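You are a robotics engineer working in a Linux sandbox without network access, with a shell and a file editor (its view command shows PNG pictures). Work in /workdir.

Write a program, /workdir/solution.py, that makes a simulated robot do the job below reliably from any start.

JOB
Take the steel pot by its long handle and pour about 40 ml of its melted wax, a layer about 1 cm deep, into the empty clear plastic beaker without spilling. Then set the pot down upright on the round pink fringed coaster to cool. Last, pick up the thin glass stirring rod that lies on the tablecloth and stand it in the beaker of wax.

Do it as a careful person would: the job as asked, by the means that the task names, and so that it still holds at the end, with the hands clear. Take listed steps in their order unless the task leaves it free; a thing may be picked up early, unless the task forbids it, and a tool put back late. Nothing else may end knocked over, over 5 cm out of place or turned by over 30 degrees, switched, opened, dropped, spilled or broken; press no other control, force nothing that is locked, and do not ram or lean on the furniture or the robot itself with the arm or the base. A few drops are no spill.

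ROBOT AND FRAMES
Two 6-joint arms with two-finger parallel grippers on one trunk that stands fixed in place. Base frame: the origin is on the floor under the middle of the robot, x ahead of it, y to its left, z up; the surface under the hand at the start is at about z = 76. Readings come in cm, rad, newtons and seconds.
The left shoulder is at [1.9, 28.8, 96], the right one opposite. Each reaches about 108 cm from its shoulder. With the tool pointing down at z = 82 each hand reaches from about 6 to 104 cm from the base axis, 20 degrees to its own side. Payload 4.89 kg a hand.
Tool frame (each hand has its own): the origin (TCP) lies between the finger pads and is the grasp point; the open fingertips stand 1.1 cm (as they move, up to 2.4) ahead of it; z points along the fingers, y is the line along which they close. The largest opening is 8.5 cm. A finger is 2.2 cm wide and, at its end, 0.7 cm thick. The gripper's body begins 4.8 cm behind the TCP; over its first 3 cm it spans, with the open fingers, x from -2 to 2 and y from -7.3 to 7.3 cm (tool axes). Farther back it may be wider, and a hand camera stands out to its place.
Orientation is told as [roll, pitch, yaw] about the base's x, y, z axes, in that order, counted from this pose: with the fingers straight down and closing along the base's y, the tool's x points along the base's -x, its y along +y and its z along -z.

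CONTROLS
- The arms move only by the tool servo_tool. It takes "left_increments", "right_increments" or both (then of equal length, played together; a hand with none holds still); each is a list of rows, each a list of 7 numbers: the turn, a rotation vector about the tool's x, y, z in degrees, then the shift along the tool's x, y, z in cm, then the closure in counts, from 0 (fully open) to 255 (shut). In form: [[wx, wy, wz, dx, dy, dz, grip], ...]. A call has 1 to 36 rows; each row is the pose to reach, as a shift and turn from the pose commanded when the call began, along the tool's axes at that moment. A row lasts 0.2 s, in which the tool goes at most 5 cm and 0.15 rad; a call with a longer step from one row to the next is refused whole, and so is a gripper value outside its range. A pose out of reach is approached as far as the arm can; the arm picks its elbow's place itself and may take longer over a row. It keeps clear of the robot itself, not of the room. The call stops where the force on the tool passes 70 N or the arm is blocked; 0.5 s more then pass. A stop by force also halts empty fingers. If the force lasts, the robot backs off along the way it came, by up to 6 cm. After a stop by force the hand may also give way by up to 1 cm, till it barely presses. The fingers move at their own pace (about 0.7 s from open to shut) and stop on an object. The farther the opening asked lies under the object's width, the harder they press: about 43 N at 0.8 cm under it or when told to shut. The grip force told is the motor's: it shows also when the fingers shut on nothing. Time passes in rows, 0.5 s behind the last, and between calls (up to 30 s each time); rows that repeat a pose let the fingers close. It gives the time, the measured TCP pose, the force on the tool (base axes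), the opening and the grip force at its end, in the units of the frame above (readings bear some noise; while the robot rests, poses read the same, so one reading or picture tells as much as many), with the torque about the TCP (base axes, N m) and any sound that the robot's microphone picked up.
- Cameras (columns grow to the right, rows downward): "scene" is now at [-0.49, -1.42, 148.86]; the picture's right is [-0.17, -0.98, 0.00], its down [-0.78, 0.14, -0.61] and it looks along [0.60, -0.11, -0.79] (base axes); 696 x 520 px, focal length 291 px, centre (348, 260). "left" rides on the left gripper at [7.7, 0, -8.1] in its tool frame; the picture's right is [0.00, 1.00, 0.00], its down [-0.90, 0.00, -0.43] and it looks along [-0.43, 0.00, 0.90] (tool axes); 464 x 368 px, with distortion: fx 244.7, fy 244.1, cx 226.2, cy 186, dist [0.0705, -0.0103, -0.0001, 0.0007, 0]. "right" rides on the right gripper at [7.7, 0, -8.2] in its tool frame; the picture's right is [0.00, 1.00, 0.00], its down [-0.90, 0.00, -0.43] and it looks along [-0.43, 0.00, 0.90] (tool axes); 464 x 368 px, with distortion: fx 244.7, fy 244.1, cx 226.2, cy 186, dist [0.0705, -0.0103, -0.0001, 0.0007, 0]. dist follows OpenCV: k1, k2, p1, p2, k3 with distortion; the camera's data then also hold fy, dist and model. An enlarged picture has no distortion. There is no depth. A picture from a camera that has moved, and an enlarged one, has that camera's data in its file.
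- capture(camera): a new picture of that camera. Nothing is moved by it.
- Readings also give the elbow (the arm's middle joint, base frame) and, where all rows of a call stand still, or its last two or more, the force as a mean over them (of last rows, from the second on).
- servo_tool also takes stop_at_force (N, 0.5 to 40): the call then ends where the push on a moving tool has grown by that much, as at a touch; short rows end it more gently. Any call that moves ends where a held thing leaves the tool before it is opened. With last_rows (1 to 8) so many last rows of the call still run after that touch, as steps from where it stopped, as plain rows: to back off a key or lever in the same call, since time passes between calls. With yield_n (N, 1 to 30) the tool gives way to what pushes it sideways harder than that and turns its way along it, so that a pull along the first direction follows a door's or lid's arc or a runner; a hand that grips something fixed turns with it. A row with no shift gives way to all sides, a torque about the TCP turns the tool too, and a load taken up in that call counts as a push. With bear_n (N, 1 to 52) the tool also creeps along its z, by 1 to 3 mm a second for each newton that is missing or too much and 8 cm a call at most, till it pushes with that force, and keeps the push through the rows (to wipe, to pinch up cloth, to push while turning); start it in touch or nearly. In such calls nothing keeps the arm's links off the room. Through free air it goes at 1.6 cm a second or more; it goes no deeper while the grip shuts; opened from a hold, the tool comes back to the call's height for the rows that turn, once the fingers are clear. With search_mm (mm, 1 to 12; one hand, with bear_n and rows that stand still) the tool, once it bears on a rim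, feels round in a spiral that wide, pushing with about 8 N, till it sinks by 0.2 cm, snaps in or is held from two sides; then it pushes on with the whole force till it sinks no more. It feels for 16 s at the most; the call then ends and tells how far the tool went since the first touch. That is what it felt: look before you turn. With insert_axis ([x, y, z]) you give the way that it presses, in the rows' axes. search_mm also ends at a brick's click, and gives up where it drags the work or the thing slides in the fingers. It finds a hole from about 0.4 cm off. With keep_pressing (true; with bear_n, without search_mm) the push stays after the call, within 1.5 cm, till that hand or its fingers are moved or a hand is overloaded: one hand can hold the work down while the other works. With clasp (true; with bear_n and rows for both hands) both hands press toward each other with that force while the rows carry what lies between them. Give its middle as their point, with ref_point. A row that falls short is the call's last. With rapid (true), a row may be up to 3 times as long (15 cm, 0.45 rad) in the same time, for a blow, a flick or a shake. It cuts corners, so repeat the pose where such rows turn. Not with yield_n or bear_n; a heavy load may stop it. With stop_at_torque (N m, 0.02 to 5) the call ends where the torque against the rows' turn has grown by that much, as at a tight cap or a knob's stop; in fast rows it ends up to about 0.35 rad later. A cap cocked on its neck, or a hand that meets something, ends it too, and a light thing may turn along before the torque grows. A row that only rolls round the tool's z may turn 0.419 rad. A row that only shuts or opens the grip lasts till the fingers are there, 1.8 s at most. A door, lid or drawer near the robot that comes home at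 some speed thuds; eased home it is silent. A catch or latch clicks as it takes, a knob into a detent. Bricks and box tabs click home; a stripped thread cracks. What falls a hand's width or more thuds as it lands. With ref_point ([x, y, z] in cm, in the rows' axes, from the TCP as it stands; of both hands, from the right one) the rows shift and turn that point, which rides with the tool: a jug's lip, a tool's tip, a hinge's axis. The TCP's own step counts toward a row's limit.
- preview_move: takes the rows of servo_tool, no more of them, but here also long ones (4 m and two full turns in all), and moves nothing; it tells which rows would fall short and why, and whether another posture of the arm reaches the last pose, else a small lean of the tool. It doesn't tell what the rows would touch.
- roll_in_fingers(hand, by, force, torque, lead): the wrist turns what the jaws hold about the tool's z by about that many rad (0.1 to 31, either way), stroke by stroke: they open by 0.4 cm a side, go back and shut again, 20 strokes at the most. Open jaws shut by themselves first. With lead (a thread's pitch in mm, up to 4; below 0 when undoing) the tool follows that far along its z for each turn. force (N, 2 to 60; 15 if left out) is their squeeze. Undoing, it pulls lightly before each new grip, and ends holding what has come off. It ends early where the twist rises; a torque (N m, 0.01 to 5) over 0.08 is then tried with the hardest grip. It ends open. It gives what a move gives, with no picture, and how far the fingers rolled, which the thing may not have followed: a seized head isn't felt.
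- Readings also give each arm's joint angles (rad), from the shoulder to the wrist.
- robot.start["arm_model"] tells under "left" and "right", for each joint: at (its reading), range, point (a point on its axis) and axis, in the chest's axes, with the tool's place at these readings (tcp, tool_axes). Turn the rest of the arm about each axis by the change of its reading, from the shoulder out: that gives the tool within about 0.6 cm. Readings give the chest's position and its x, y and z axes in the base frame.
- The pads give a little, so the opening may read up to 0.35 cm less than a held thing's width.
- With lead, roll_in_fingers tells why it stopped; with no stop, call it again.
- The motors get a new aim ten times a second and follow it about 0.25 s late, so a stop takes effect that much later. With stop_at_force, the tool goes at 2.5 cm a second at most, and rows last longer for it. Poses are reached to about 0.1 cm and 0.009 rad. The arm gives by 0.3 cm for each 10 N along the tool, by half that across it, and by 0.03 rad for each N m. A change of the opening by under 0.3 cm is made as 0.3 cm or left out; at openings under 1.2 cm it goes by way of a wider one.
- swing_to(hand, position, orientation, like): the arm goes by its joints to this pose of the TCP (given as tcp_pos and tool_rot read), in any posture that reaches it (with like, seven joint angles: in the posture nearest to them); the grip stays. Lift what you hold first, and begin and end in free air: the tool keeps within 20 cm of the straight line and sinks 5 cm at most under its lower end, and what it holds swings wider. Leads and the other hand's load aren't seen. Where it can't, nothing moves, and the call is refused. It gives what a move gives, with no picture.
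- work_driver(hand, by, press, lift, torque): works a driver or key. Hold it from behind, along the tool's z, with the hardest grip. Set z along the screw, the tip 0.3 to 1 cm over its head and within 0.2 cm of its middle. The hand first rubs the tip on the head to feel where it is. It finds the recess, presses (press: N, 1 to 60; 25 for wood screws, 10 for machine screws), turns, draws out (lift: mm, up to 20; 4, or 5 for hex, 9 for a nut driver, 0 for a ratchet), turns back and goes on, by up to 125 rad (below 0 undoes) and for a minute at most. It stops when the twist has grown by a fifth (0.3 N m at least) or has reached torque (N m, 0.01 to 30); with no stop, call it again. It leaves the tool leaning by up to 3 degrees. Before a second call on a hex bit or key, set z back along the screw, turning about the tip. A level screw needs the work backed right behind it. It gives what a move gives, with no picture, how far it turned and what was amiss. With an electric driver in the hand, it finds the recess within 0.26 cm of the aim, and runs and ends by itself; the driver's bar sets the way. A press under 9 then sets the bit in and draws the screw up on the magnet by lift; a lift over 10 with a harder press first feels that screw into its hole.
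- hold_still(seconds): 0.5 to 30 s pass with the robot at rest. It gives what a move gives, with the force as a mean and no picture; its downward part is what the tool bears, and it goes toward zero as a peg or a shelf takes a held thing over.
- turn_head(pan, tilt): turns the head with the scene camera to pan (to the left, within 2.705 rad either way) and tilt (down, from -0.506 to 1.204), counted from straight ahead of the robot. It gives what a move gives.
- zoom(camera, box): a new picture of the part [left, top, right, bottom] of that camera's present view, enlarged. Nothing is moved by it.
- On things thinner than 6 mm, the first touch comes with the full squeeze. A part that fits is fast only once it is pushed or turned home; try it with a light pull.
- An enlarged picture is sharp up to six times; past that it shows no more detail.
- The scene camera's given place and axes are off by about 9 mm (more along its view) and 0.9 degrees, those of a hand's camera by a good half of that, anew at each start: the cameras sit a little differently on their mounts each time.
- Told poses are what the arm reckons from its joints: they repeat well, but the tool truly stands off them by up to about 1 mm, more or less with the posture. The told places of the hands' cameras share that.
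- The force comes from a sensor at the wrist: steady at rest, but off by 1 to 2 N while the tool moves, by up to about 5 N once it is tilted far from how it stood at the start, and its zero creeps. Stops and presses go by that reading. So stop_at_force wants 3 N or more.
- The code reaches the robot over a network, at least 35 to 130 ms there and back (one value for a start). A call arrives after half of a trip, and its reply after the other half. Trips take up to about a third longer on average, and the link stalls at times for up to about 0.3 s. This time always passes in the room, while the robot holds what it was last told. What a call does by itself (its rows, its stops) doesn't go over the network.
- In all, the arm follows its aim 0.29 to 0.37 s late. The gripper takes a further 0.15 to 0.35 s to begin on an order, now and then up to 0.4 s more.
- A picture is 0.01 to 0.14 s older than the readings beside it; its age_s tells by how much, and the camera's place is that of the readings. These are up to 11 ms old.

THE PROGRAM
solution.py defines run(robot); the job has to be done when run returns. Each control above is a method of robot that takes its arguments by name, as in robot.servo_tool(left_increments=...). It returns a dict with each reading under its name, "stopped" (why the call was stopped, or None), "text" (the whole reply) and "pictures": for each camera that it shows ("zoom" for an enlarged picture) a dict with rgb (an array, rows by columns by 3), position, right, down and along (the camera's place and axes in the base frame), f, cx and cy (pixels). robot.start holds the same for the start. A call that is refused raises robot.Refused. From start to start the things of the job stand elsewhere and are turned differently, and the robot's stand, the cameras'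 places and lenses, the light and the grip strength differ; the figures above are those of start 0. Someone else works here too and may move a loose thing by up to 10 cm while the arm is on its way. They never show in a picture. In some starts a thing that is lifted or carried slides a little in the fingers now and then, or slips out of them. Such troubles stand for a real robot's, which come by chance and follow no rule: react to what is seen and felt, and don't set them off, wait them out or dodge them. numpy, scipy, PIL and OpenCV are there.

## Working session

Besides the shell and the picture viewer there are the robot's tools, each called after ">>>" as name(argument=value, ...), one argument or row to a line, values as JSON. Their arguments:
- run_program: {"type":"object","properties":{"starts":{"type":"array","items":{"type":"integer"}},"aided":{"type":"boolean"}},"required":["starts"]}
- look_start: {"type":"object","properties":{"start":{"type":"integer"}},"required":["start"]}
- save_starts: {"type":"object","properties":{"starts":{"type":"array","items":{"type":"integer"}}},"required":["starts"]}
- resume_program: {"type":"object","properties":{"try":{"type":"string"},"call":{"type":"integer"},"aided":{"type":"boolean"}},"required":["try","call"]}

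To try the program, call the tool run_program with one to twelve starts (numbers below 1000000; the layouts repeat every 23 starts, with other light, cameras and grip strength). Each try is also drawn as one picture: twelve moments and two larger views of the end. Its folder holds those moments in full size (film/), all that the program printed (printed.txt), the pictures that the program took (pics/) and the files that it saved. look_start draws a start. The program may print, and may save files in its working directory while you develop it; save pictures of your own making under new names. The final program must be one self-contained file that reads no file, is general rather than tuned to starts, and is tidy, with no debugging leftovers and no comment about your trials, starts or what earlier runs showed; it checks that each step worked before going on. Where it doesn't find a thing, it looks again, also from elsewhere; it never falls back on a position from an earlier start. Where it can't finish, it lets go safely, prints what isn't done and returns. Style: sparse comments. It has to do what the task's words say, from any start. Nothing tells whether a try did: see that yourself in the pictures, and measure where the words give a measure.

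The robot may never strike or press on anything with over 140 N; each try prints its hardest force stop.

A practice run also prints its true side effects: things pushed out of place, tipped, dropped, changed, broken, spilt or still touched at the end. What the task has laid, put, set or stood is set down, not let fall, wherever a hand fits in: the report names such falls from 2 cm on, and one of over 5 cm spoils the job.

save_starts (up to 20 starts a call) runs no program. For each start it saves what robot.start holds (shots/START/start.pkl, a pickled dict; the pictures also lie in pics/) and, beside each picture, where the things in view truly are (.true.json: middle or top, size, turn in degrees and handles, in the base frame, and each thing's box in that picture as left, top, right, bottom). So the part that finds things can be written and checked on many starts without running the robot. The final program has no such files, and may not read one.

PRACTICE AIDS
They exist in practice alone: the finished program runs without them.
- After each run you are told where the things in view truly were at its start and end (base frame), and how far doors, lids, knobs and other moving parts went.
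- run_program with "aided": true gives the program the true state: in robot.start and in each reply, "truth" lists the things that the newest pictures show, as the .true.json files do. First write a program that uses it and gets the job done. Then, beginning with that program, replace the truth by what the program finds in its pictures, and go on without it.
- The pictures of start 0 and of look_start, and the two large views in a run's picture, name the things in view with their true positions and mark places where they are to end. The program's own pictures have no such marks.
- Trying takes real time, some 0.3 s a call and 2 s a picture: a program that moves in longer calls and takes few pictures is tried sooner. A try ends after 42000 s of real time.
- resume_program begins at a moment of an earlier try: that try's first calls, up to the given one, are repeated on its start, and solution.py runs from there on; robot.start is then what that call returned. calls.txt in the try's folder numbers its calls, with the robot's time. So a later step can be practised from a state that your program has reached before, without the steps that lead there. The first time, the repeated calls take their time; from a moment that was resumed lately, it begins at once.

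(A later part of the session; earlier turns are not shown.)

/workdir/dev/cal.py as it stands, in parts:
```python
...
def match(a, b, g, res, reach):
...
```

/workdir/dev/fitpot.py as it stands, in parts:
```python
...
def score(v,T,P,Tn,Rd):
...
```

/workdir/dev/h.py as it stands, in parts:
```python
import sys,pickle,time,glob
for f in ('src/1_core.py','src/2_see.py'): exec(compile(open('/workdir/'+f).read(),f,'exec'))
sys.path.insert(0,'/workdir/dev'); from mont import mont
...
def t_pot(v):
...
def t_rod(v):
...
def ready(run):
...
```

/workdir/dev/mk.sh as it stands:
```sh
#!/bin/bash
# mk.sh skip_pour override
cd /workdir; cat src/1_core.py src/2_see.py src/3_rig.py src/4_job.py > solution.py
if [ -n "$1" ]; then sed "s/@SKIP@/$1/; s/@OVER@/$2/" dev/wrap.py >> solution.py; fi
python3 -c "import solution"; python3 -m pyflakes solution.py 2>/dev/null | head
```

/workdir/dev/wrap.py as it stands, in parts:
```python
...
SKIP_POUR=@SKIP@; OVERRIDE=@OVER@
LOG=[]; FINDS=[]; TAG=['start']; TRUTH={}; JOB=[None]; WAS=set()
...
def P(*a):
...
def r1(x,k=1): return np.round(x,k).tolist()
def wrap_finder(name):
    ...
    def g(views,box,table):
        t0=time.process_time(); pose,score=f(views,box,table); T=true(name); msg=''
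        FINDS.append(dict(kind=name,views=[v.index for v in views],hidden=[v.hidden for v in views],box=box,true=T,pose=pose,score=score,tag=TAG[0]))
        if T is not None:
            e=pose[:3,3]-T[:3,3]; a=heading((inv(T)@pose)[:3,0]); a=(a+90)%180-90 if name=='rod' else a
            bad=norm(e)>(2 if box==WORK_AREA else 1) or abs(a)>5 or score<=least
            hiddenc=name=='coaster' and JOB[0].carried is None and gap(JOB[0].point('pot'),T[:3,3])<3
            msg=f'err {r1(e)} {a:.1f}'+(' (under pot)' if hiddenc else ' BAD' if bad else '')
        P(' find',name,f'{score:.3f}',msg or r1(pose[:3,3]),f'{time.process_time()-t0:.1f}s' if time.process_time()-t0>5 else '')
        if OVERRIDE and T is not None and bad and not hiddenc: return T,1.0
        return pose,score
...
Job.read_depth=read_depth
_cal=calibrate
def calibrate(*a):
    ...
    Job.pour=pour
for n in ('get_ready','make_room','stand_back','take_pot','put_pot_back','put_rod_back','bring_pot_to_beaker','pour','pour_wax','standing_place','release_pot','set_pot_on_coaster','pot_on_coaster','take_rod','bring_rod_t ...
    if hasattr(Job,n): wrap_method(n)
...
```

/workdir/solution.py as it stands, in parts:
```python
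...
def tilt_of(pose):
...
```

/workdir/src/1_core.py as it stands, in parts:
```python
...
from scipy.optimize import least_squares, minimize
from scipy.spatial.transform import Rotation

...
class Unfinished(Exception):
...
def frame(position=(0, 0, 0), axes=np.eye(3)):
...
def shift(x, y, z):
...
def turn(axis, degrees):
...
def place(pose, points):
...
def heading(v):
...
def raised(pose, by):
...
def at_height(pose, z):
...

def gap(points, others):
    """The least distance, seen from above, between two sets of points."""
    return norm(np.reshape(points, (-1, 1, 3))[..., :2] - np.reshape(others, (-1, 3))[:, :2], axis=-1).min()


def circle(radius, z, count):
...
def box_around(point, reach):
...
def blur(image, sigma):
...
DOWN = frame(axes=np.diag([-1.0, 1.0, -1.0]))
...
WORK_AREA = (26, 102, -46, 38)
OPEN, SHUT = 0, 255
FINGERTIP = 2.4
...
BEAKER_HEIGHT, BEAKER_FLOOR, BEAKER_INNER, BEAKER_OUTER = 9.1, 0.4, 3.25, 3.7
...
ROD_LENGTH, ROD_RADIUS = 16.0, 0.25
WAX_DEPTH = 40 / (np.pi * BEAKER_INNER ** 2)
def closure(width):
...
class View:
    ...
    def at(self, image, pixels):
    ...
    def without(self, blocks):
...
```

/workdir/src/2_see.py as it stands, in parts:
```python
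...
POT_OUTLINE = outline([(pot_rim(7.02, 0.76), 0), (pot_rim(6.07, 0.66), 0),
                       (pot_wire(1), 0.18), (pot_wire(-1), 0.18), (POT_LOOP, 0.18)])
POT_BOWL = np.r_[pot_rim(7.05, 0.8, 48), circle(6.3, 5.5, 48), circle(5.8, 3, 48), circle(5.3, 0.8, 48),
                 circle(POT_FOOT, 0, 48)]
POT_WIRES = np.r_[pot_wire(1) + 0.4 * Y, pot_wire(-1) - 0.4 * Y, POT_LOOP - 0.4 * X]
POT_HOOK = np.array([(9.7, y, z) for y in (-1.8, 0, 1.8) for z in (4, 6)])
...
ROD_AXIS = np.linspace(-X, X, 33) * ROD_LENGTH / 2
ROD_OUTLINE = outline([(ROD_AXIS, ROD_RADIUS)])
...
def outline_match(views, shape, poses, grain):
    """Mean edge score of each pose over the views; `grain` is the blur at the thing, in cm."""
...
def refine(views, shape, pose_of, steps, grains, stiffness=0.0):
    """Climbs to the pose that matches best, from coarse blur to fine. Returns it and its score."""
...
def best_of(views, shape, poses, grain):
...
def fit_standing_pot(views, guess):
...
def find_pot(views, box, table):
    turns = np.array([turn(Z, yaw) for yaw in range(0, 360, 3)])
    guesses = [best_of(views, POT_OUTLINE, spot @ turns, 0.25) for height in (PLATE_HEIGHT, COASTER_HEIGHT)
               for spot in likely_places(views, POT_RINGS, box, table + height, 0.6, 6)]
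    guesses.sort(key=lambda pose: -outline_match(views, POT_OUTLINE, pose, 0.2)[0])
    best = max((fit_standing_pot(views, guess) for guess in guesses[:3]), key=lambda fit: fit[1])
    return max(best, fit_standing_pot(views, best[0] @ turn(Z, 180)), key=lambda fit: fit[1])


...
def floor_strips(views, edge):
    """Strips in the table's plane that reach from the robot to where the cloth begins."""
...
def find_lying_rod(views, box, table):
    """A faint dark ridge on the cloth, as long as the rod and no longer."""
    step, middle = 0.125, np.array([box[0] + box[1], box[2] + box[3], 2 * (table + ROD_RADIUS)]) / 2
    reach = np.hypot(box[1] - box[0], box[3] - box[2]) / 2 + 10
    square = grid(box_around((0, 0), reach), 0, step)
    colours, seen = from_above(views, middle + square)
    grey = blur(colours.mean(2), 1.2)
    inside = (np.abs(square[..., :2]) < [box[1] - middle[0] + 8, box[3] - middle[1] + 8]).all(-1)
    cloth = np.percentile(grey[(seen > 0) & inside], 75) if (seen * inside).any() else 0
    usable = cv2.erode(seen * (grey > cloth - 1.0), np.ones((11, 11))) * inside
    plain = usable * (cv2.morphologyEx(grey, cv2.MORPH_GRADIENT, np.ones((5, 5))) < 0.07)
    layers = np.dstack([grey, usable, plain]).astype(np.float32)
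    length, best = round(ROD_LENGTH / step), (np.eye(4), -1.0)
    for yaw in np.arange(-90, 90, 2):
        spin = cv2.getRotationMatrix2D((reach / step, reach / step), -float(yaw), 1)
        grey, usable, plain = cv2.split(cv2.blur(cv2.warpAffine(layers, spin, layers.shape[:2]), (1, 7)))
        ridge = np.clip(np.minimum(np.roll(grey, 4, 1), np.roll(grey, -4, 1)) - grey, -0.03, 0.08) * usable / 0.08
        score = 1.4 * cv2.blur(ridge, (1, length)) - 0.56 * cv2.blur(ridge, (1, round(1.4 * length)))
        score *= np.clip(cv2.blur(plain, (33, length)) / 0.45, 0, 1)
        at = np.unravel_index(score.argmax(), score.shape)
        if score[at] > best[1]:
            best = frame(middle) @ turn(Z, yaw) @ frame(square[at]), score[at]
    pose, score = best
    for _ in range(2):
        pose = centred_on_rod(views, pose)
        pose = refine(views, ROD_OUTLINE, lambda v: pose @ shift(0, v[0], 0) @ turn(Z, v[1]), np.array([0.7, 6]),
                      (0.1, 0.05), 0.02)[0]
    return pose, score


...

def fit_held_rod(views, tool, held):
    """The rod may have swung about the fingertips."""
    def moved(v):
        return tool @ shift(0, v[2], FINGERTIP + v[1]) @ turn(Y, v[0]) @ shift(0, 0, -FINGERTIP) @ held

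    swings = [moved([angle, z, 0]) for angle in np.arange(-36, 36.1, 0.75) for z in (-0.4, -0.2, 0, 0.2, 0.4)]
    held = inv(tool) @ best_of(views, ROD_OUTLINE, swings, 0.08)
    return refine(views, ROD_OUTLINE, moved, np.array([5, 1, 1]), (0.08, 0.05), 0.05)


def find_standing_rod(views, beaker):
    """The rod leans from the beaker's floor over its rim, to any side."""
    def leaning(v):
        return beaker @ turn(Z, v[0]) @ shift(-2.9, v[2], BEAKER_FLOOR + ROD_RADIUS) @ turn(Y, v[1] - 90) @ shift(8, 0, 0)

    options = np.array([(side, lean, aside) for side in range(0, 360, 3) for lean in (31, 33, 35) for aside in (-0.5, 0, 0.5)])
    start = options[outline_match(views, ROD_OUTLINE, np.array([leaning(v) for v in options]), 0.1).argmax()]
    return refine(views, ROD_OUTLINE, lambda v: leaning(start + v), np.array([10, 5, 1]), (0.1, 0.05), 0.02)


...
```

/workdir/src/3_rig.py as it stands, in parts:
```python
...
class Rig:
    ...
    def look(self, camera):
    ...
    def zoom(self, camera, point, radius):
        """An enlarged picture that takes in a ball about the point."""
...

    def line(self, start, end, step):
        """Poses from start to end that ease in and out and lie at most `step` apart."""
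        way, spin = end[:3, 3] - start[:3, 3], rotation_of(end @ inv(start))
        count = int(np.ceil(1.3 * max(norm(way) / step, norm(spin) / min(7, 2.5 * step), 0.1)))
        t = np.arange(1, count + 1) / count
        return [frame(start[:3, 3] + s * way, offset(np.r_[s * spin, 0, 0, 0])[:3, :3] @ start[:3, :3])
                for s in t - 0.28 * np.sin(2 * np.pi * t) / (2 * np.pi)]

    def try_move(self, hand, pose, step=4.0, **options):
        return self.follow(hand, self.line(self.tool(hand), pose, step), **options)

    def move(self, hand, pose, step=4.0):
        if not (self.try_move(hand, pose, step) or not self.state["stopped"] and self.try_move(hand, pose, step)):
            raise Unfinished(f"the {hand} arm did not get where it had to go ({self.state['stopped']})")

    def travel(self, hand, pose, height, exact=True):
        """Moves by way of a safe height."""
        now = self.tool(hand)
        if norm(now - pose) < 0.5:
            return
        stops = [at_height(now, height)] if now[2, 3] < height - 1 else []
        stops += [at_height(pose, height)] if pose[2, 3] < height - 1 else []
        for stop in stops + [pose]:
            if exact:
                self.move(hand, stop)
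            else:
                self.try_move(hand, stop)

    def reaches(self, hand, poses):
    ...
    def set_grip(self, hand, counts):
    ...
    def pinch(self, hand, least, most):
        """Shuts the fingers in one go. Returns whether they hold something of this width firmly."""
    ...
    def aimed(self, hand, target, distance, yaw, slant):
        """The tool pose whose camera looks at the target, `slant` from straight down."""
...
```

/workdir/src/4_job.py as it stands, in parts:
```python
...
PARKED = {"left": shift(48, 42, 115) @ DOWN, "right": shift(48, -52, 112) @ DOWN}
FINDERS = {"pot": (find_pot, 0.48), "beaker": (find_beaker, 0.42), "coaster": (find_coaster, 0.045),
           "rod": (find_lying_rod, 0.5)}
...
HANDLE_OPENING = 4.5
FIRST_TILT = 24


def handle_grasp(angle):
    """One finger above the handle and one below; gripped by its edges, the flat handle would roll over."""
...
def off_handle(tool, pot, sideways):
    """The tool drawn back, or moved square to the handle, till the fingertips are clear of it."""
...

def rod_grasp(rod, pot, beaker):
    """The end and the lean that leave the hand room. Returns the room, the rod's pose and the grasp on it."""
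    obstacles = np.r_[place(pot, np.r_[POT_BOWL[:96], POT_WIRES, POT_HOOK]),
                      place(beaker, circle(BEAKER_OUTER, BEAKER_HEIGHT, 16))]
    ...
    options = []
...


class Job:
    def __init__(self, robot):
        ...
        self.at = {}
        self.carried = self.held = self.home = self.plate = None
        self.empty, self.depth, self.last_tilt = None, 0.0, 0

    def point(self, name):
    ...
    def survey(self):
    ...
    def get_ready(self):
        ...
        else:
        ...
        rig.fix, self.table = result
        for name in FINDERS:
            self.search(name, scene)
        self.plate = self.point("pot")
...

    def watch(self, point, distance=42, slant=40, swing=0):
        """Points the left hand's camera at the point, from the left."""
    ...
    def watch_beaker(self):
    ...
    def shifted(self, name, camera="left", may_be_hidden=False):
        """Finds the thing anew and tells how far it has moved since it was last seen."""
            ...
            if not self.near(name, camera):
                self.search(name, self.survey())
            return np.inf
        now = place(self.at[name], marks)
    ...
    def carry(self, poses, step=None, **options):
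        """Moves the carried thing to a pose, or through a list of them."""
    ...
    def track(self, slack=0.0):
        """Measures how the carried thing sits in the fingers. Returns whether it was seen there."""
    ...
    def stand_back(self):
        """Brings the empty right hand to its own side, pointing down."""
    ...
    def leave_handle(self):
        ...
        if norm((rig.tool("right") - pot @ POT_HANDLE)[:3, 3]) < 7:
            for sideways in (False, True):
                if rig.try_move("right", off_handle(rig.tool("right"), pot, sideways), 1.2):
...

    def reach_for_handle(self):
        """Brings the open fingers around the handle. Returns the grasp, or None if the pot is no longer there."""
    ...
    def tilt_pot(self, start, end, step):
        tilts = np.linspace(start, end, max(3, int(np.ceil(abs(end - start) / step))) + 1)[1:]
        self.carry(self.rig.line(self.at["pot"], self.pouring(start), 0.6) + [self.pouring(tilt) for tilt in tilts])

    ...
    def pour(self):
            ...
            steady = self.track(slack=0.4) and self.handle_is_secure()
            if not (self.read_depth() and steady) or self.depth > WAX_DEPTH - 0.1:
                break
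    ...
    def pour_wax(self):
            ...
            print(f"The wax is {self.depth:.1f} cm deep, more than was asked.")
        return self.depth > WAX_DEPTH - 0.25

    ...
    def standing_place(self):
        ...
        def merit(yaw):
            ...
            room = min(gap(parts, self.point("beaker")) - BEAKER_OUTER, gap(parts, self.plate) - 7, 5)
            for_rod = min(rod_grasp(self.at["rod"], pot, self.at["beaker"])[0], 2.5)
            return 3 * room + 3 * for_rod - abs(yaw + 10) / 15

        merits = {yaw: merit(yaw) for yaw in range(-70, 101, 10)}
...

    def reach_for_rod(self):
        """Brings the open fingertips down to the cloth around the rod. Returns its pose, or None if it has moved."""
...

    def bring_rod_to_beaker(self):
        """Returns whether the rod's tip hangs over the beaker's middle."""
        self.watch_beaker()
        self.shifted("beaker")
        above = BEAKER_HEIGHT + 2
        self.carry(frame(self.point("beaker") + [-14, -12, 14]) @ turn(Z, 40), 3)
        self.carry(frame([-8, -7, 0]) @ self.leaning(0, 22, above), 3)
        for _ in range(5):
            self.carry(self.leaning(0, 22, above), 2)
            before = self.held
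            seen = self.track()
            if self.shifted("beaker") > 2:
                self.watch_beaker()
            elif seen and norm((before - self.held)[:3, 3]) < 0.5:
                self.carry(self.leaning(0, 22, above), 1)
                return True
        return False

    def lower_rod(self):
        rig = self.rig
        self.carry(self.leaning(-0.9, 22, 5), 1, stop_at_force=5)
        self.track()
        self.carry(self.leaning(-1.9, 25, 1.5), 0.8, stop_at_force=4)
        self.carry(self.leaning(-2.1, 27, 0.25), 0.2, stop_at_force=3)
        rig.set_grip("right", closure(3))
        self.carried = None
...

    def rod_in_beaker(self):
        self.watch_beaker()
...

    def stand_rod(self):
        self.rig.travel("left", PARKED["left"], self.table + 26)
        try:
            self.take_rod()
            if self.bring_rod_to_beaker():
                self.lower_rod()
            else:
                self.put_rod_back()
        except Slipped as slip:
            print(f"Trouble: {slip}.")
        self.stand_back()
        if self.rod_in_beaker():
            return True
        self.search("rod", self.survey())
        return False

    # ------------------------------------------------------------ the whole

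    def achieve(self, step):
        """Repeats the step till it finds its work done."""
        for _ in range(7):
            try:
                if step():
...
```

View /workdir/view/a.png

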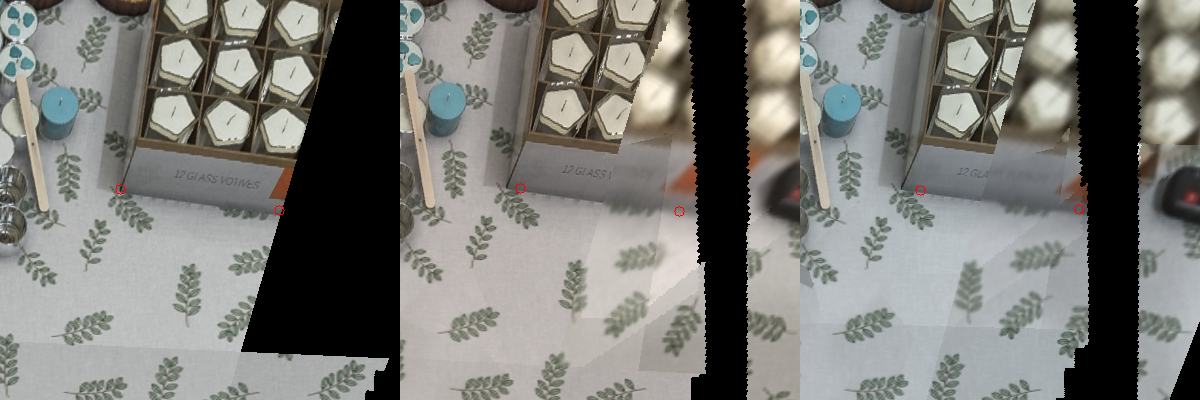

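```bash
cd /workdir && python3 - <<'E'
p='src/2_see.py'; s=open(p).read()
s=s.replace('''    return max(best, fit_standing_pot(views, best[0] @ turn(Z, 180)), key=lambda fit: fit[1])
''','''    others = [best[0] @ turn(Z, 180), best_of(views, POT_OUTLINE, best[0] @ turns[5:-4], 0.15)]
    return max([best] + [fit_standing_pot(views, other) for other in others], key=lambda fit: fit[1])
''')
s=s.replace('''"""A faint dark ridge on the cloth, as long as the rod and no longer."""''','''"""A faint dark ridge with like cloth on both sides, as long as the rod and no longer."""''')
s=s.replace('''        score *= np.clip(cv2.blur(plain, (33, length)) / 0.45, 0, 1)
''','''        score *= np.clip(cv2.blur(plain, (33, length)) / 0.45, 0, 1)
        bright = cv2.dilate(grey, np.ones((25, 3)))
        unlike = np.roll(bright * usable, 9, 1) * np.roll(usable, -9, 1)
        unlike -= np.roll(bright * usable, -9, 1) * np.roll(usable, 9, 1)
        unlike = np.abs(cv2.blur(unlike, (1, length)))
        score *= np.clip(1.5 - unlike / 0.16, 0, 1)
''')
s=s.replace("            best = frame(middle) @ turn(Z, yaw) @ frame(square[at]), score[at]\n","            best = frame(middle) @ turn(Z, yaw) @ frame(square[at]), score[at]; DBG[0] = unlike[at]\n")
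open('/tmp/2_dbg.py','w').write(s)
open(p,'w').write(s.replace("; DBG[0] = unlike[at]",""))
E
cat > /tmp/m5.py <<'E'
exec(open('/workdir/dev/h.py').read())
DBG=[0]; exec(open('/tmp/2_dbg.py').read().replace('score *= np.clip(1.5 - unlike / 0.16, 0, 1)','pass'))
for run in ('013_start3','017_start8','017_start11','012_start0','017_start4','017_start9','013_start19','013_start5','017_start12'):
    sc,hands,last,table=ready(run)
    rod=t_rod(last); strips=floor_strips(sc,frame([rod[0,3]-10.7,-27,table])); T=t_pot(last); out=run
    for allv in (0,1):
        vs=[v.without(strips+[place(T,p) for p in (POT_BOWL,POT_WIRES)]) for v in sc+hands*allv]
        for box in (box_around(rod[:3,3],5),box_around(rod[:3,3]+[37,-21,0],6)):
            b,s=find_lying_rod(vs,box,table); out+=f' | {s:.2f} u{DBG[0]:.2f} o{outline_match(vs,ROD_OUTLINE,b,0.06)[0]:.2f}'
    if run=='017_start9': p,s=find_pot(sc,WORK_AREA,table); out+=f' pot {s:.2f} {heading((inv(T)@p)[:3,0]):.0f}'
    print(out,flush=True)
E
time python3 /tmp/m5.py
```

```text
013_start3 | 0.69 u0.00 o0.55 | 0.77 u0.27 o0.72 | 0.54 u0.05 o0.50 | 0.81 u0.29 o0.67
017_start8 | 0.82 u0.01 o0.61 | 0.38 u0.16 o0.70 | 0.68 u0.01 o0.49 | 0.73 u0.28 o0.78
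017_start11 | 0.74 u0.04 o0.60 | 0.34 u0.01 o0.29 | 0.60 u0.01 o0.50 | 0.67 u0.25 o0.79
012_start0 | 0.57 u0.00 o0.57 | 0.33 u0.01 o0.25 | 0.60 u0.01 o0.47 | 0.32 u0.01 o0.23
017_start4 | 0.63 u0.00 o0.51 | 0.35 u0.01 o0.10 | 0.61 u0.01 o0.49 | 0.37 u0.10 o0.75
017_start9 | 0.60 u0.01 o0.58 | 0.33 u0.01 o0.20 | 0.60 u0.01 o0.51 | 0.41 u0.00 o0.20 pot 0.81 0
013_start19 | 0.70 u0.02 o0.64 | 0.35 u0.01 o0.15 | 0.68 u0.01 o0.46 | 0.61 u0.29 o0.78
013_start5 | 0.77 u0.01 o0.63 | 0.58 u0.20 o0.64 | 0.61 u0.01 o0.50 | 0.70 u0.29 o0.80
017_start12 | 0.86 u0.02 o0.61 | 0.74 u0.30 o0.68 | 0.71 u0.02 o0.47 | 0.78 u0.29 o0.65
real	0m34.417s
user	0m32.735s
sys	0m0.719s
```

```bash
cd /workdir && for r in 4 6 7 9 10 12; do echo "== $r"; cat runs/017_start$r/printed.txt | cut -c1-220 | tail -8; grep -n -A14 "grip 255 w 0.4" runs/017_start$r/dev.txt | tail -n +16 | cut -c1-230 | head -24; done
```

```text
== 4
[212]  find rod 0.904 err [-11.5, 43.3, 0.0] -89.9 BAD 
[217]  find rod 0.876 err [-7.8, 33.0, 0.0] -1.3 BAD 
[224]  find rod 0.882 err [4.6, 32.9, 0.0] -0.2 BAD 
[231]  find rod 0.562 err [-11.2, 32.6, 0.0] -88.3 BAD 
[241]  find rod 0.926 err [-11.2, 42.9, 0.0] 89.9 BAD 
[245]  find rod 0.858 err [-6.9, 32.9, 0.0] -0.0 BAD 
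Not done: stand the rod in the beaker, see that the pot is still on the coaster. Stopped because the rod could not be gripped.
depth 1.3 tilt 47.5
== 6
[34]  find beaker 0.563 err [-60.2, -4.8, 0.2] 0.0 BAD 
Not done: pour the wax, set the pot on the coaster, stand the rod in the beaker, see that the pot is still on the coaster. Stopped because the right arm did not get where it had to go (None).
depth 0.0 tilt 0
== 7
[291]  find rod 0.757 err [-56.2, 23.7, 0.1] 44.6 BAD 
[296]  find rod 0.999 err [-64.3, 8.7, 0.1] -45.7 BAD 
[302]  find rod 0.756 err [-56.1, 23.4, 0.1] 42.9 BAD 
[306]  find rod 0.989 err [-64.4, 8.7, 0.1] -46.1 BAD 
[313]  find rod 0.760 err [-56.1, 24.1, 0.1] 43.7 BAD 
[317]  find rod 0.988 err [-62.0, 8.8, 0.1] -45.8 BAD 
Not done: stand the rod in the beaker, see that the pot is still on the coaster. Stopped because the rod could not be gripped.
depth 1.22 tilt 49.2
--
87:[209]   grip 255 w 0.43 gf 38.7 tcp [53.11, -17.47, 78.49] F [-0.2, 0.0, 0.1]
88-[213] bring_rod_to_beaker
89-[218]  find beaker 0.564 err [-0.1, 0.1, 0.1] 0.0 
90-[226]   ! right stopped in row 7 (right hand): the held thing left the tool; the commanded  miss [-0.0, 0.02, -0.08] 0.2 at [82.43, -0.77, 101.69] F [-4.9, -0.6, 5.5]
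91-[226] stand_back
92-[231] rod_in_beaker
93-[231]  find beaker 0.558 err [-0.1, 0.1, 0.1] 0.0 
94-[231]   find_standing_rod 0.06 err [-7.9, -7.0, 7.8] tilt 30.9/85 w 0.0
95-[231] rod_in_beaker -> False
96-[231]  find rod 0.540 err [-3.8, -44.0, 0.1] 37.2 BAD 
97-[241] take_rod
98-[245]  find rod 0.372 err [-4.8, -48.8, 0.1] 35.5 BAD 
99-[245] make_room
100-[248]  find rod 0.348 err [-2.2, -23.2, 0.1] 20.8 BAD 
101-[248]  find rod 0.913 err [-56.2, 17.5, 0.1] 44.1 BAD 
== 9
[219]  find rod 0.731 err [-7.5, 55.1, -0.1] 0.3 BAD 
[221]  find rod 0.918 err [-12.0, 41.6, -0.1] -90.0 BAD 
[226]  find rod 0.826 err [-13.9, 33.3, -0.1] -2.9 BAD 
[229]  find rod 0.921 err [-12.0, 43.3, -0.1] 89.9 BAD 
[234]  find rod 0.853 err [-17.8, 33.3, -0.1] 1.9 BAD 
[237]  find rod 0.695 err [-12.0, 49.3, -0.1] -88.7 BAD 
Not done: stand the rod in the beaker, see that the pot is still on the coaster. Stopped because the rod could not be gripped.
depth 1.22 tilt 53.8
== 10
[179]  find rod 0.853 err [-1.8, 0.2, 0.0] 2.1 BAD 
[209]   MOVED glass stirring rod [48.0, -18.0, 76.2] -> [48.0, -18.6, 76.2] -90.0 90.0 90 at take_rod tcp [ 52. -18.  98.]
Trouble: the rod slipped out of the fingers.
Not done: stand the rod in the beaker, see that the pot is still on the coaster. Stopped because the right arm did not get where it had to go (stopped in row 1 (right hand): the held thing left the tool; the commanded po
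depth 1.28 tilt 48.4
--
83:[222]   grip 255 w 0.44 gf 34.4 tcp [52.96, -18.63, 78.54] F [0.1, 0.1, 0.1]
84-[226] bring_rod_to_beaker
85-[231]  find beaker 0.527 err [0.1, -0.1, 0.0] 0.0 
86-[240]   fit_held_rod 0.67 err [0.0, -0.0, 0.1] tilt 22.4/158 change [0.0, 0.3, -0.0] [0.0, -0.04, -0.12] w 0.44
87-[240]  find beaker 0.566 err [-0.2, -0.0, 0.0] 0.0 
88-[243] bring_rod_to_beaker -> True
89-[243] lower_rod
90-[246]   fit_held_rod 0.51 err [-0.0, 0.0, 0.1] tilt 21.7/158 change [-0.0, -0.4, 0.0] [-0.0, 0.01, 0.07] w 0.44
91-[251] stand_back
92-[252]   ! right stopped in row 1 (right hand): the held thing left the tool; the commanded  miss [0.0, 0.01, -10.12] 0.1 at [82.95, 0.54, 91.92] F [-2.2, 0.1, -3.8]
93-[252] finish
94-[257] stand_back
95-[264] wall 2160 cpu 36 {'melting pot': ([57.4, -1.3, 79.6], -101.0, 0), 'plastic beaker': ([81.8, -0.5, 81.6], -132.0, 0), 'fringed coaster': ([62.0, -2.2, 76.2], -60.0, 0), 'glass stirring rod': ([83.2, 0.8, 90.1], 109.0, 158)
== 12
[164]  find beaker 0.352 err [-29.5, 29.8, 0.1] 0.0 BAD 
[168]  find beaker 0.377 err [-22.7, 30.9, -1.0] 0.0 BAD 
[168]  find beaker 0.457 err [-59.5, -2.8, -1.0] 0.0 BAD 
[188]  find beaker 0.360 err [-54.3, -14.3, 0.1] 0.0 BAD 
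[192]  find beaker 0.366 err [-51.6, -11.2, -1.0] 0.0 BAD 
[192]  find beaker 0.646 err [-59.8, -11.8, 0.1] 0.0 BAD 
Not done: pour the wax, set the pot on the coaster, stand the rod in the beaker, see that the pot is still on the coaster. Stopped because it failed time and again.
depth 0.0 tilt 0
```

```bash
cd /workdir && python3 - <<'E'
def sub(s,a,b):
    assert s.count(a)==1,(s.count(a),a); return s.replace(a,b)
def between(s,a,b,new):
    i=s.index(a); j=s.index(b,i); return s[:i]+new+s[j:]
p='src/2_see.py'; s=open(p).read()
s=between(s,"        bright = cv2.dilate(grey","        at = np.unravel_index",'''        bright = cv2.dilate(grey, np.ones((25, 3)))
        unlike = (np.roll(bright, 9, 1) - np.roll(bright, -9, 1)) * np.roll(usable, 9, 1) * np.roll(usable, -9, 1)
        score *= np.clip(1.5 - np.abs(cv2.blur(unlike, (1, length))) / 0.14, 0, 1)
        score /= np.maximum(cv2.blur(usable, (1, length)), 0.6)
''')
s=sub(s,'''                      (0.1, 0.05), 0.02)[0]
    return pose, score
''','''                      (0.1, 0.05), 0.02)[0]
    return pose, min(score, 1.4 * outline_match(views, ROD_OUTLINE, pose, 0.06)[0])
''')
s=between(s,"def fit_held_rod","def find_standing_rod",'''def fit_held_rod(views, tool, held):
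    """The rod may have slid and swung between the pads."""
    def moved(v):
        return tool @ shift(0, v[2], v[1]) @ turn(Y, v[0]) @ held

    swings = [moved([angle, z, 0]) for angle in np.arange(-30, 30.1, 0.75) for z in np.arange(-1.4, 1.5, 0.2)]
    held = inv(tool) @ best_of(views, ROD_OUTLINE, swings, 0.08)
    return refine(views, ROD_OUTLINE, moved, np.array([5, 1, 1]), (0.08, 0.05), 0.05)


''')
open(p,'w').write(s)

p='src/3_rig.py'; s=open(p).read()
s=between(s,"    def move(self","    def travel",'''    def move(self, hand, pose, step=4.0):
        for _ in range(2):
            if self.try_move(hand, pose, step):
                return
            if self.state["stopped"] and "left the tool" not in self.state["stopped"]:
                break
        raise Unfinished(f"the {hand} arm did not get where it had to go ({self.state['stopped']})")

''')
open(p,'w').write(s)

p='src/4_job.py'; s=open(p).read()
s=sub(s,"FIRST_TILT = 24\n","FIRST_TILT = 24\nOVERHANG = 5.5\nDEEP_GRASP = shift(5.0, 0, -0.2) @ turn(Z, 180) @ DOWN\n")
s=between(s,"def rod_grasp","class Job",'''def way_to_edge(rod, pot, beaker, edge):
    """A fingertip grasp on the rod and its way to the table's edge, beside the pot.

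    Returns the hand's room at the grasp, the least room on the way, the grasp and the way's corners.
    """
    pot_parts = place(pot, np.r_[POT_BOWL, POT_WIRES, POT_HOOK])
    obstacles = np.r_[pot_parts, place(beaker, circle(BEAKER_OUTER, BEAKER_HEIGHT, 16))]
    flank = np.linspace([0, 2.1, 2.4], [0, 6.5, -5.5], 7)
    hand = np.concatenate([flank * [1, side, 1] + x * X for side in (1, -1) for x in (-2, 0, 2)]
                          + [circle(2.4, -6.5, 6) + 8 * X])
    depth, aside, _ = place(inv(edge), rod[:3, 3])
    aside = max(min(aside, place(inv(edge), pot_parts)[:, 1].min() - 11), -13)
    corners = [rod] + [edge @ shift(x, aside, ROD_RADIUS) for x in (depth, ROD_LENGTH / 2 - OVERHANG)]
    way = [pose for start, end in zip(corners, corners[1:]) for pose in line(start, end, 3)]

    def room(poses, points):
        return cdist(np.concatenate([place(pose, points) for pose in poses]), obstacles).min()

    def grasp_at(reach, lean):
        return shift(reach, 0, -ROD_RADIUS) @ turn(Y, lean) @ DOWN @ shift(1.1 * np.sign(lean), 0, -FINGERTIP)

    options = []
    for reach, lean in [(0, 0)] + [(side * r, side * a) for side in (1, -1) for r, a in ((4, 0), (7, 0), (7, 12), (7, 24))]:
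        grasp = grasp_at(reach, lean)
        at_grasp = room([raised(rod, up) for up in (0, 1.5, 3)], place(grasp, hand))
        on_way = min(room(way, place(grasp, hand)), room(way, ROD_AXIS) + 1)
        merit = min(at_grasp, 2.5) + 0.3 * min(on_way, 2.5) - abs(lean) / 40 - abs(reach) / 20
        options.append((merit, at_grasp, on_way, grasp))
    return *max(options, key=lambda option: option[0])[1:], corners


''')
s=sub(s,"self.carried = self.held = self.home = self.plate = None\n","self.carried = self.held = self.home = self.plate = self.edge = None\n        self.floor = []\n")
s=between(s,"        for name in FINDERS:\n            self.search","    def watch(self",'''        self.find_table(scene)
        for name in FINDERS:
            if not self.find(name, scene, WORK_AREA):
                self.search(name)
        self.plate = self.point("pot")

    def find_table(self, scene):
        rig = self.rig
        for spot in ([40, -27, self.table], [34, -24, self.table]):
            rig.move("right", rig.aimed("right", np.array(spot), 34, 150, 35))
            view = rig.look("right")
            rig.move("right", PARKED["right"])
            self.edge, contrast = find_front_edge(view, spot)
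            if contrast > 0.3:
                self.floor = floor_strips(scene + [view], self.edge)
                return
        raise Unfinished("the table's edge was not found")

    def best_match(self, name, views, box):
        if name != "pot":
            pot = [place(self.at["pot"], part) for part in (POT_BOWL, POT_WIRES)]
            views = [view.without(self.floor + pot) for view in views]
        return FINDERS[name][0](views, box, self.table)

    def accept(self, name, pose, score):
        if score > FINDERS[name][1]:
            self.at[name] = pose
        return score > FINDERS[name][1]

    def find(self, name, views, box):
        """Looks for the thing in the box, and notes its pose if it is there."""
        return self.accept(name, *self.best_match(name, views, box))

    def search(self, name):
        """Looks over the whole table, part by part, with the head's and the left hand's camera."""
        for swing in (0, 20):
            matches = []
            for x, y in ((82, 17), (80, -22), (46, 6), (46, -28)):
                spot = np.array([x, y, self.table])
                self.watch(np.maximum(spot, [0, -12, 0]), distance=54, swing=swing)
                views = [self.rig.zoom(camera, spot, 26) for camera in ("scene", "left")]
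                matches.append(self.best_match(name, views, box_around(spot, 20)))
            if self.accept(name, *max(matches, key=lambda match: match[1])):
                return
        raise Unfinished(f"the {name} was not found")

''')
s=sub(s,"                self.search(name, self.survey())\n","                self.search(name)\n")
s=between(s,"            for sideways in (False, True):","    def reach_for_handle",'''            back, aside = (off_handle(rig.tool("right"), pot, sideways) for sideways in (False, True))
            rig.move("right", back if rig.reaches("right", [back]) else aside, 1.2)

''')
s=sub(s,"self.rig.line(","line(")
s=sub(s,"self.depth > WAX_DEPTH - 0.1:","self.depth > WAX_DEPTH - 0.2:")
s=sub(s,"return self.depth > WAX_DEPTH - 0.25","return self.depth > WAX_DEPTH - 0.22")
s=sub(s,'''            for_rod = min(rod_grasp(self.at["rod"], pot, self.at["beaker"])[0], 2.5)
            return 3 * room + 3 * for_rod - abs(yaw + 10) / 15
''','''            at_rod, on_way = np.minimum(self.rod_plan(pot)[:2], 2.5)
            return 3 * room + 3 * at_rod + on_way - abs(yaw + 10) / 15
''')
s=between(s,"    def reach_for_rod","    def leaning",'''    def rod_along(self, direction):
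        """The lying rod's pose, with its x this way."""
        return max((self.at["rod"], self.at["rod"] @ turn(Z, 180)), key=lambda rod: rod[:3, 0] @ direction)

    def rod_plan(self, pot):
        return way_to_edge(self.rod_along(self.edge[:3, 0]), pot, self.at["beaker"], self.edge)

    def look_at_rod(self):
        rig = self.rig
        rig.grip["right"] = OPEN
        for _ in range(3):
            rig.travel("right", frame(self.point("rod") + [6, 0, 20]) @ turn(Z, 20) @ DOWN, self.table + 20)
            if self.shifted("rod", "right") < 3:
                return

    def let_go_of_rod(self):
        self.carried = None
        self.rig.set_grip("right", closure(2.6))
        self.rig.move("right", self.rig.tool("right") @ shift(0, 0, -8), 1.5)

    def lay_rod_down(self, rod):
        self.carry(raised(rod, 0.6), 1, stop_at_force=5)
        self.carry(raised(rod, 0.05), 0.1, stop_at_force=3)
        self.let_go_of_rod()

    def draw_rod_to_edge(self):
        """Lying flat, the rod can only be nipped with the fingertips; over the edge, the pads get around it."""
        rig = self.rig
        grasp = self.rod_plan(self.at["pot"])[2]
        rig.grip["right"] = closure(2.2)
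        for height in (14, 6):
            rig.move("right", raised(self.rod_along(self.edge[:3, 0]) @ grasp, height), 3)
            if self.shifted("rod", "right") > 1.5:
                return
        at_grasp, on_way, _, way = self.rod_plan(self.at["pot"])
        rig.move("right", raised(way[0] @ grasp, 3), 1.5)
        if rig.try_move("right", raised(way[0] @ grasp, 0.6), 1.0, stop_at_force=6):
            rig.try_move("right", raised(way[0] @ grasp, -0.7), 0.1, stop_at_force=3)
            if rig.pinch("right", 0.2, 0.8):
                self.carried, self.held, self.home = "rod", inv(rig.tool("right")) @ way[0], way[-1]
                lift = 0.6 if on_way > min(at_grasp - 0.3, 1.2) else 9
                for corner in way:
                    self.carry(raised(corner, lift), 1.2)
                self.lay_rod_down(way[-1])
                return
        self.let_go_of_rod()

    def rod_overhangs(self):
        """Whether the fingers can go down around the rod's end, clear of the table and the pot."""
        tool = self.rod_along(-self.edge[:3, 0]) @ DEEP_GRASP
        fingers = np.array([(x, y, 0) for x in (-1.1, 1.1) for y in (-3, 3)])
        pot = place(self.at["pot"], np.r_[POT_BOWL, POT_WIRES])
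        return place(inv(self.edge) @ tool, fingers)[:, 0].max() < -0.4 and gap(pot, tool[:3, 3]) > 8

    def grip_rod_end(self):
        rig = self.rig
        rod = self.rod_along(-self.edge[:3, 0])
        rig.move("right", raised(frame(rod[:3, 3] + 3 * self.edge[:3, 0], (rod @ DEEP_GRASP)[:3, :3]), 14), 3)
        if self.shifted("rod", "right") > 1.5 or not self.rod_overhangs():
            return
        rod = self.rod_along(-self.edge[:3, 0])
        rig.grip["right"] = closure(3.6)
        rig.move("right", raised(rod @ DEEP_GRASP, 5), 3)
        rig.move("right", raised(rod @ DEEP_GRASP, 3), 1)
        if rig.try_move("right", rod @ DEEP_GRASP, 0.25, stop_at_force=4) and rig.pinch("right", 0.2, 0.8):
            self.carried, self.held, self.home = "rod", inv(rig.tool("right")) @ rod, rod
            self.carry(raised(rod, 3.6), 1)
            self.carry(raised(rod, 4) @ shift(-8, 0, 0), 2)
        else:
            self.let_go_of_rod()

    def take_rod(self):
        for _ in range(8):
            self.look_at_rod()
            if self.rod_overhangs():
                self.grip_rod_end()
            else:
                self.draw_rod_to_edge()
            if self.carried:
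                return
        raise Unfinished("the rod could not be gripped")

    def put_rod_back(self):
        if self.point("rod")[2] > self.table + 6:
            self.carry(at_height(self.at["rod"], max(self.point("rod")[2], self.table + 22)), 2)
            self.carry(raised(self.home, 14), 3)
        self.carry(raised(self.home, 4), 2)
        self.lay_rod_down(self.home)

''')
s=between(s,"    def bring_rod_to_beaker","    def rod_in_beaker",'''    def bring_rod_to_beaker(self):
        """Returns whether the rod's tip hangs over the beaker's middle."""
        above = BEAKER_HEIGHT + 3.5
        self.carry(raised(self.at["rod"], 9), 2)
        self.carry(frame(self.point("beaker") + [-18, -14, 14]) @ turn(Z, 90), 3)
        self.carry(frame([-10, -8, 0]) @ self.leaning(0, 22, above), 3)
        for _ in range(5):
            self.carry(self.leaning(0, 22, above), 2)
            before = self.held
            seen = self.track()
            if self.shifted("beaker") > 2:
                self.watch_beaker()
            elif seen and norm((before - self.held)[:3, 3]) < 0.5:
                self.carry(self.leaning(0, 22, above), 1)
                return True
        return False

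    def lower_rod(self):
        self.carry(self.leaning(-0.6, 22, 6), 1.2, stop_at_force=5)
        self.track()
        self.carry(self.leaning(-1.5, 24, 3), 0.8, stop_at_force=4)
        self.carry(self.leaning(-2.1, 27, 0.2), 0.15, stop_at_force=3)
        self.let_go_of_rod()

''')
s=between(s,"    def stand_rod","    # ------------------------------------------------------------ the whole",'''    def stand_rod(self):
        self.watch_beaker()
        self.shifted("beaker")
        try:
            self.take_rod()
            if self.bring_rod_to_beaker():
                self.lower_rod()
            else:
                self.put_rod_back()
        except Slipped as slip:
            print(f"Trouble: {slip}.")
            self.let_go_of_rod()
        self.at["rod"] = at_height(self.at["rod"], self.table + ROD_RADIUS)
        if gap(self.point("rod"), self.point("beaker")) > 15:
            return False
        self.stand_back()
        if self.rod_in_beaker():
            return True
        self.search("rod")
        return False

''')
open(p,'w').write(s)

p='src/3_rig.py'; s=open(p).read()
i=s.index("    def line(self"); j=s.index("    def try_move")
body=s[i:j]; s=s[:i]+s[j:]
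s=sub(s,"self.line(","line(")
open(p,'w').write(s)
body=''.join(l[4:] if l.startswith('    ') else l for l in body.splitlines(True)).replace('def line(self, ','def line(')
p='src/1_core.py'; s=open(p).read()
s=sub(s,"def gap(points",body+"\ndef gap(points")
s=sub(s,"from scipy.spatial.transform","from scipy.spatial.distance import cdist\nfrom scipy.spatial.transform")
open(p,'w').write(s)

p='dev/wrap.py'; s=open(p).read()
s=sub(s,"for n in ('get_ready',",'''if SKIP_POUR==2:
    Job.pour_wax=Job.set_pot_on_coaster=Job.pot_on_coaster=lambda self: True
for n in ('get_ready','search','draw_rod_to_edge','grip_rod_end','rod_overhangs','let_go_of_rod',''')
s=sub(s,"_cal=calibrate",'''_fe=find_front_edge
def find_front_edge(*a):
    r=_fe(*a); P('edge',r1(r[0][:3,3],2),r1(heading(r[0][:3,0])),r1(r[1],2)); LOG.append(dict(tag='edge',edge=r[0])); return r
_cal=calibrate''')
s=sub(s,"hiddenc=name=='coaster'","hiddenc=TAG[0]=='search' and gap(np.array([box[0]+box[1],box[2]+box[3],0])/2,T[:3,3])>20 and score<=least or name=='coaster'")
s=sub(s,"FINDS.append(dict(kind=name,views=[v.index for v in views],hidden=[v.hidden for v in views]","FINDS.append(dict(kind=name,views=[v.index for v in views],hidden=[[h.astype(np.float32) for h in v.hidden] for v in views]")
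open(p,'w').write(s)
E
sed -n '/^def line/,/^def gap/p' src/1_core.py; dev/mk.sh 2 0; python3 --version
```

```text
def line(start, end, step):
    """Poses from start to end that ease in and out and lie at most `step` apart."""
    way, spin = end[:3, 3] - start[:3, 3], rotation_of(end @ inv(start))
    count = int(np.ceil(1.3 * max(norm(way) / step, norm(spin) / min(7, 2.5 * step), 0.1)))
    t = np.arange(1, count + 1) / count
    return [frame(start[:3, 3] + s * way, offset(np.r_[s * spin, 0, 0, 0])[:3, :3] @ start[:3, :3])
            for s in t - 0.28 * np.sin(2 * np.pi * t) / (2 * np.pi)]


def gap(points, others):
Python 3.13.15
```

```bash
cd /workdir && python3 - <<'E'
def sub(s,a,b):
    assert s.count(a)==1,(s.count(a),a); return s.replace(a,b)
p='src/4_job.py'; s=open(p).read()
s=sub(s,'''    def rod_plan(self, pot):
        return way_to_edge(self.rod_along(self.edge[:3, 0]), pot, self.at["beaker"], self.edge)

''','')
s=sub(s,'''            at_rod, on_way = np.minimum(self.rod_plan(pot)[:2], 2.5)
''','''            plan = way_to_edge(self.rod_along(self.edge[:3, 0]), pot, self.at["beaker"], self.edge)
            at_rod, on_way = np.minimum(plan[:2], 2.5)
''')
s=sub(s,'''        grasp = self.rod_plan(self.at["pot"])[2]
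        rig.grip["right"] = closure(2.2)
        for height in (14, 6):
            rig.move("right", raised(self.rod_along(self.edge[:3, 0]) @ grasp, height), 3)
            if self.shifted("rod", "right") > 1.5:
                return
        at_grasp, on_way, _, way = self.rod_plan(self.at["pot"])
        rig.move("right", raised(way[0] @ grasp, 3), 1.5)
        if rig.try_move("right", raised(way[0] @ grasp, 0.6), 1.0, stop_at_force=6):
            rig.try_move("right", raised(way[0] @ grasp, -0.7), 0.1, stop_at_force=3)
            if rig.pinch("right", 0.2, 0.8):
                self.carried, self.held, self.home = "rod", inv(rig.tool("right")) @ way[0], way[-1]
                lift = 0.6 if on_way > min(at_grasp - 0.3, 1.2) else 9
                for corner in way:
''','''        rod = self.rod_along(self.edge[:3, 0])
        at_grasp, on_way, grasp, way = way_to_edge(rod, self.at["pot"], self.at["beaker"], self.edge)
        rig.grip["right"] = closure(2.2)
        for height in (14, 6):
            rig.move("right", raised(rod @ grasp, height), 3)
            if self.shifted("rod", "right") > 1.5:
                return
            rod = self.rod_along(rod[:3, 0])
        rig.move("right", raised(rod @ grasp, 3), 1.5)
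        if rig.try_move("right", raised(rod @ grasp, 0.6), 1.0, stop_at_force=6):
            rig.try_move("right", raised(rod @ grasp, -0.7), 0.1, stop_at_force=3)
            if rig.pinch("right", 0.2, 0.8):
                self.carried, self.held, self.home = "rod", inv(rig.tool("right")) @ rod, way[-1]
                lift = 0.6 if on_way > min(at_grasp - 0.3, 1.2) else 9
                for corner in [rod] + way:
''')
s=sub(s,"return *max(options, key=lambda option: option[0])[1:], corners","return *max(options, key=lambda option: option[0])[1:], corners[1:]")
open(p,'w').write(s)
E
dev/mk.sh 2 0; cat > /tmp/t.py <<'E'
import time
exec(open('/workdir/solution.py').read().split('# ======== dev')[0])
np.set_printoptions(precision=2,suppress=True)
edge=frame([32.4,-27,76]); rod=frame([43,-23,76.25]); bk=frame([76.8,-5.5,77.1])
for c,yaw in (((52,-2),-10),((45,-14),-10),((45,-14),60),((40,-14),-10),((48,-15),0)):
    t=time.time(); r=way_to_edge(rod,frame([*c,76.4])@turn(Z,yaw),bk,edge); print(c,yaw,round(r[0],1),round(r[1],1),r[2][:3,3],round(tilt_of(r[2]@DOWN)),[w[:3,3] for w in r[3]],round(time.time()-t,3))
E
python3 /tmp/t.py
```

```text
(52, -2) -10 8.8 8.8 [0.   0.   2.15] 0 [array([ 43.  , -23.  ,  76.25]), array([ 34.9 , -23.  ,  76.25])] 0.01
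(45, -14) -10 2.0 3.0 [-6.97  0.    2.39] 24 [array([ 43.  , -32.73,  76.25]), array([ 34.9 , -32.73,  76.25])] 0.009
(45, -14) 60 0.5 0.2 [0.   0.   2.15] 0 [array([ 43.  , -40.  ,  76.25]), array([ 34.9 , -40.  ,  76.25])] 0.011
(40, -14) -10 0.8 1.5 [7.   0.   2.15] 0 [array([ 43.  , -32.73,  76.25]), array([ 34.9 , -32.73,  76.25])] 0.009
(48, -15) 0 0.7 2.2 [-7.    0.    2.15] 0 [array([ 43.  , -33.85,  76.25]), array([ 34.9 , -33.85,  76.25])] 0.009
```

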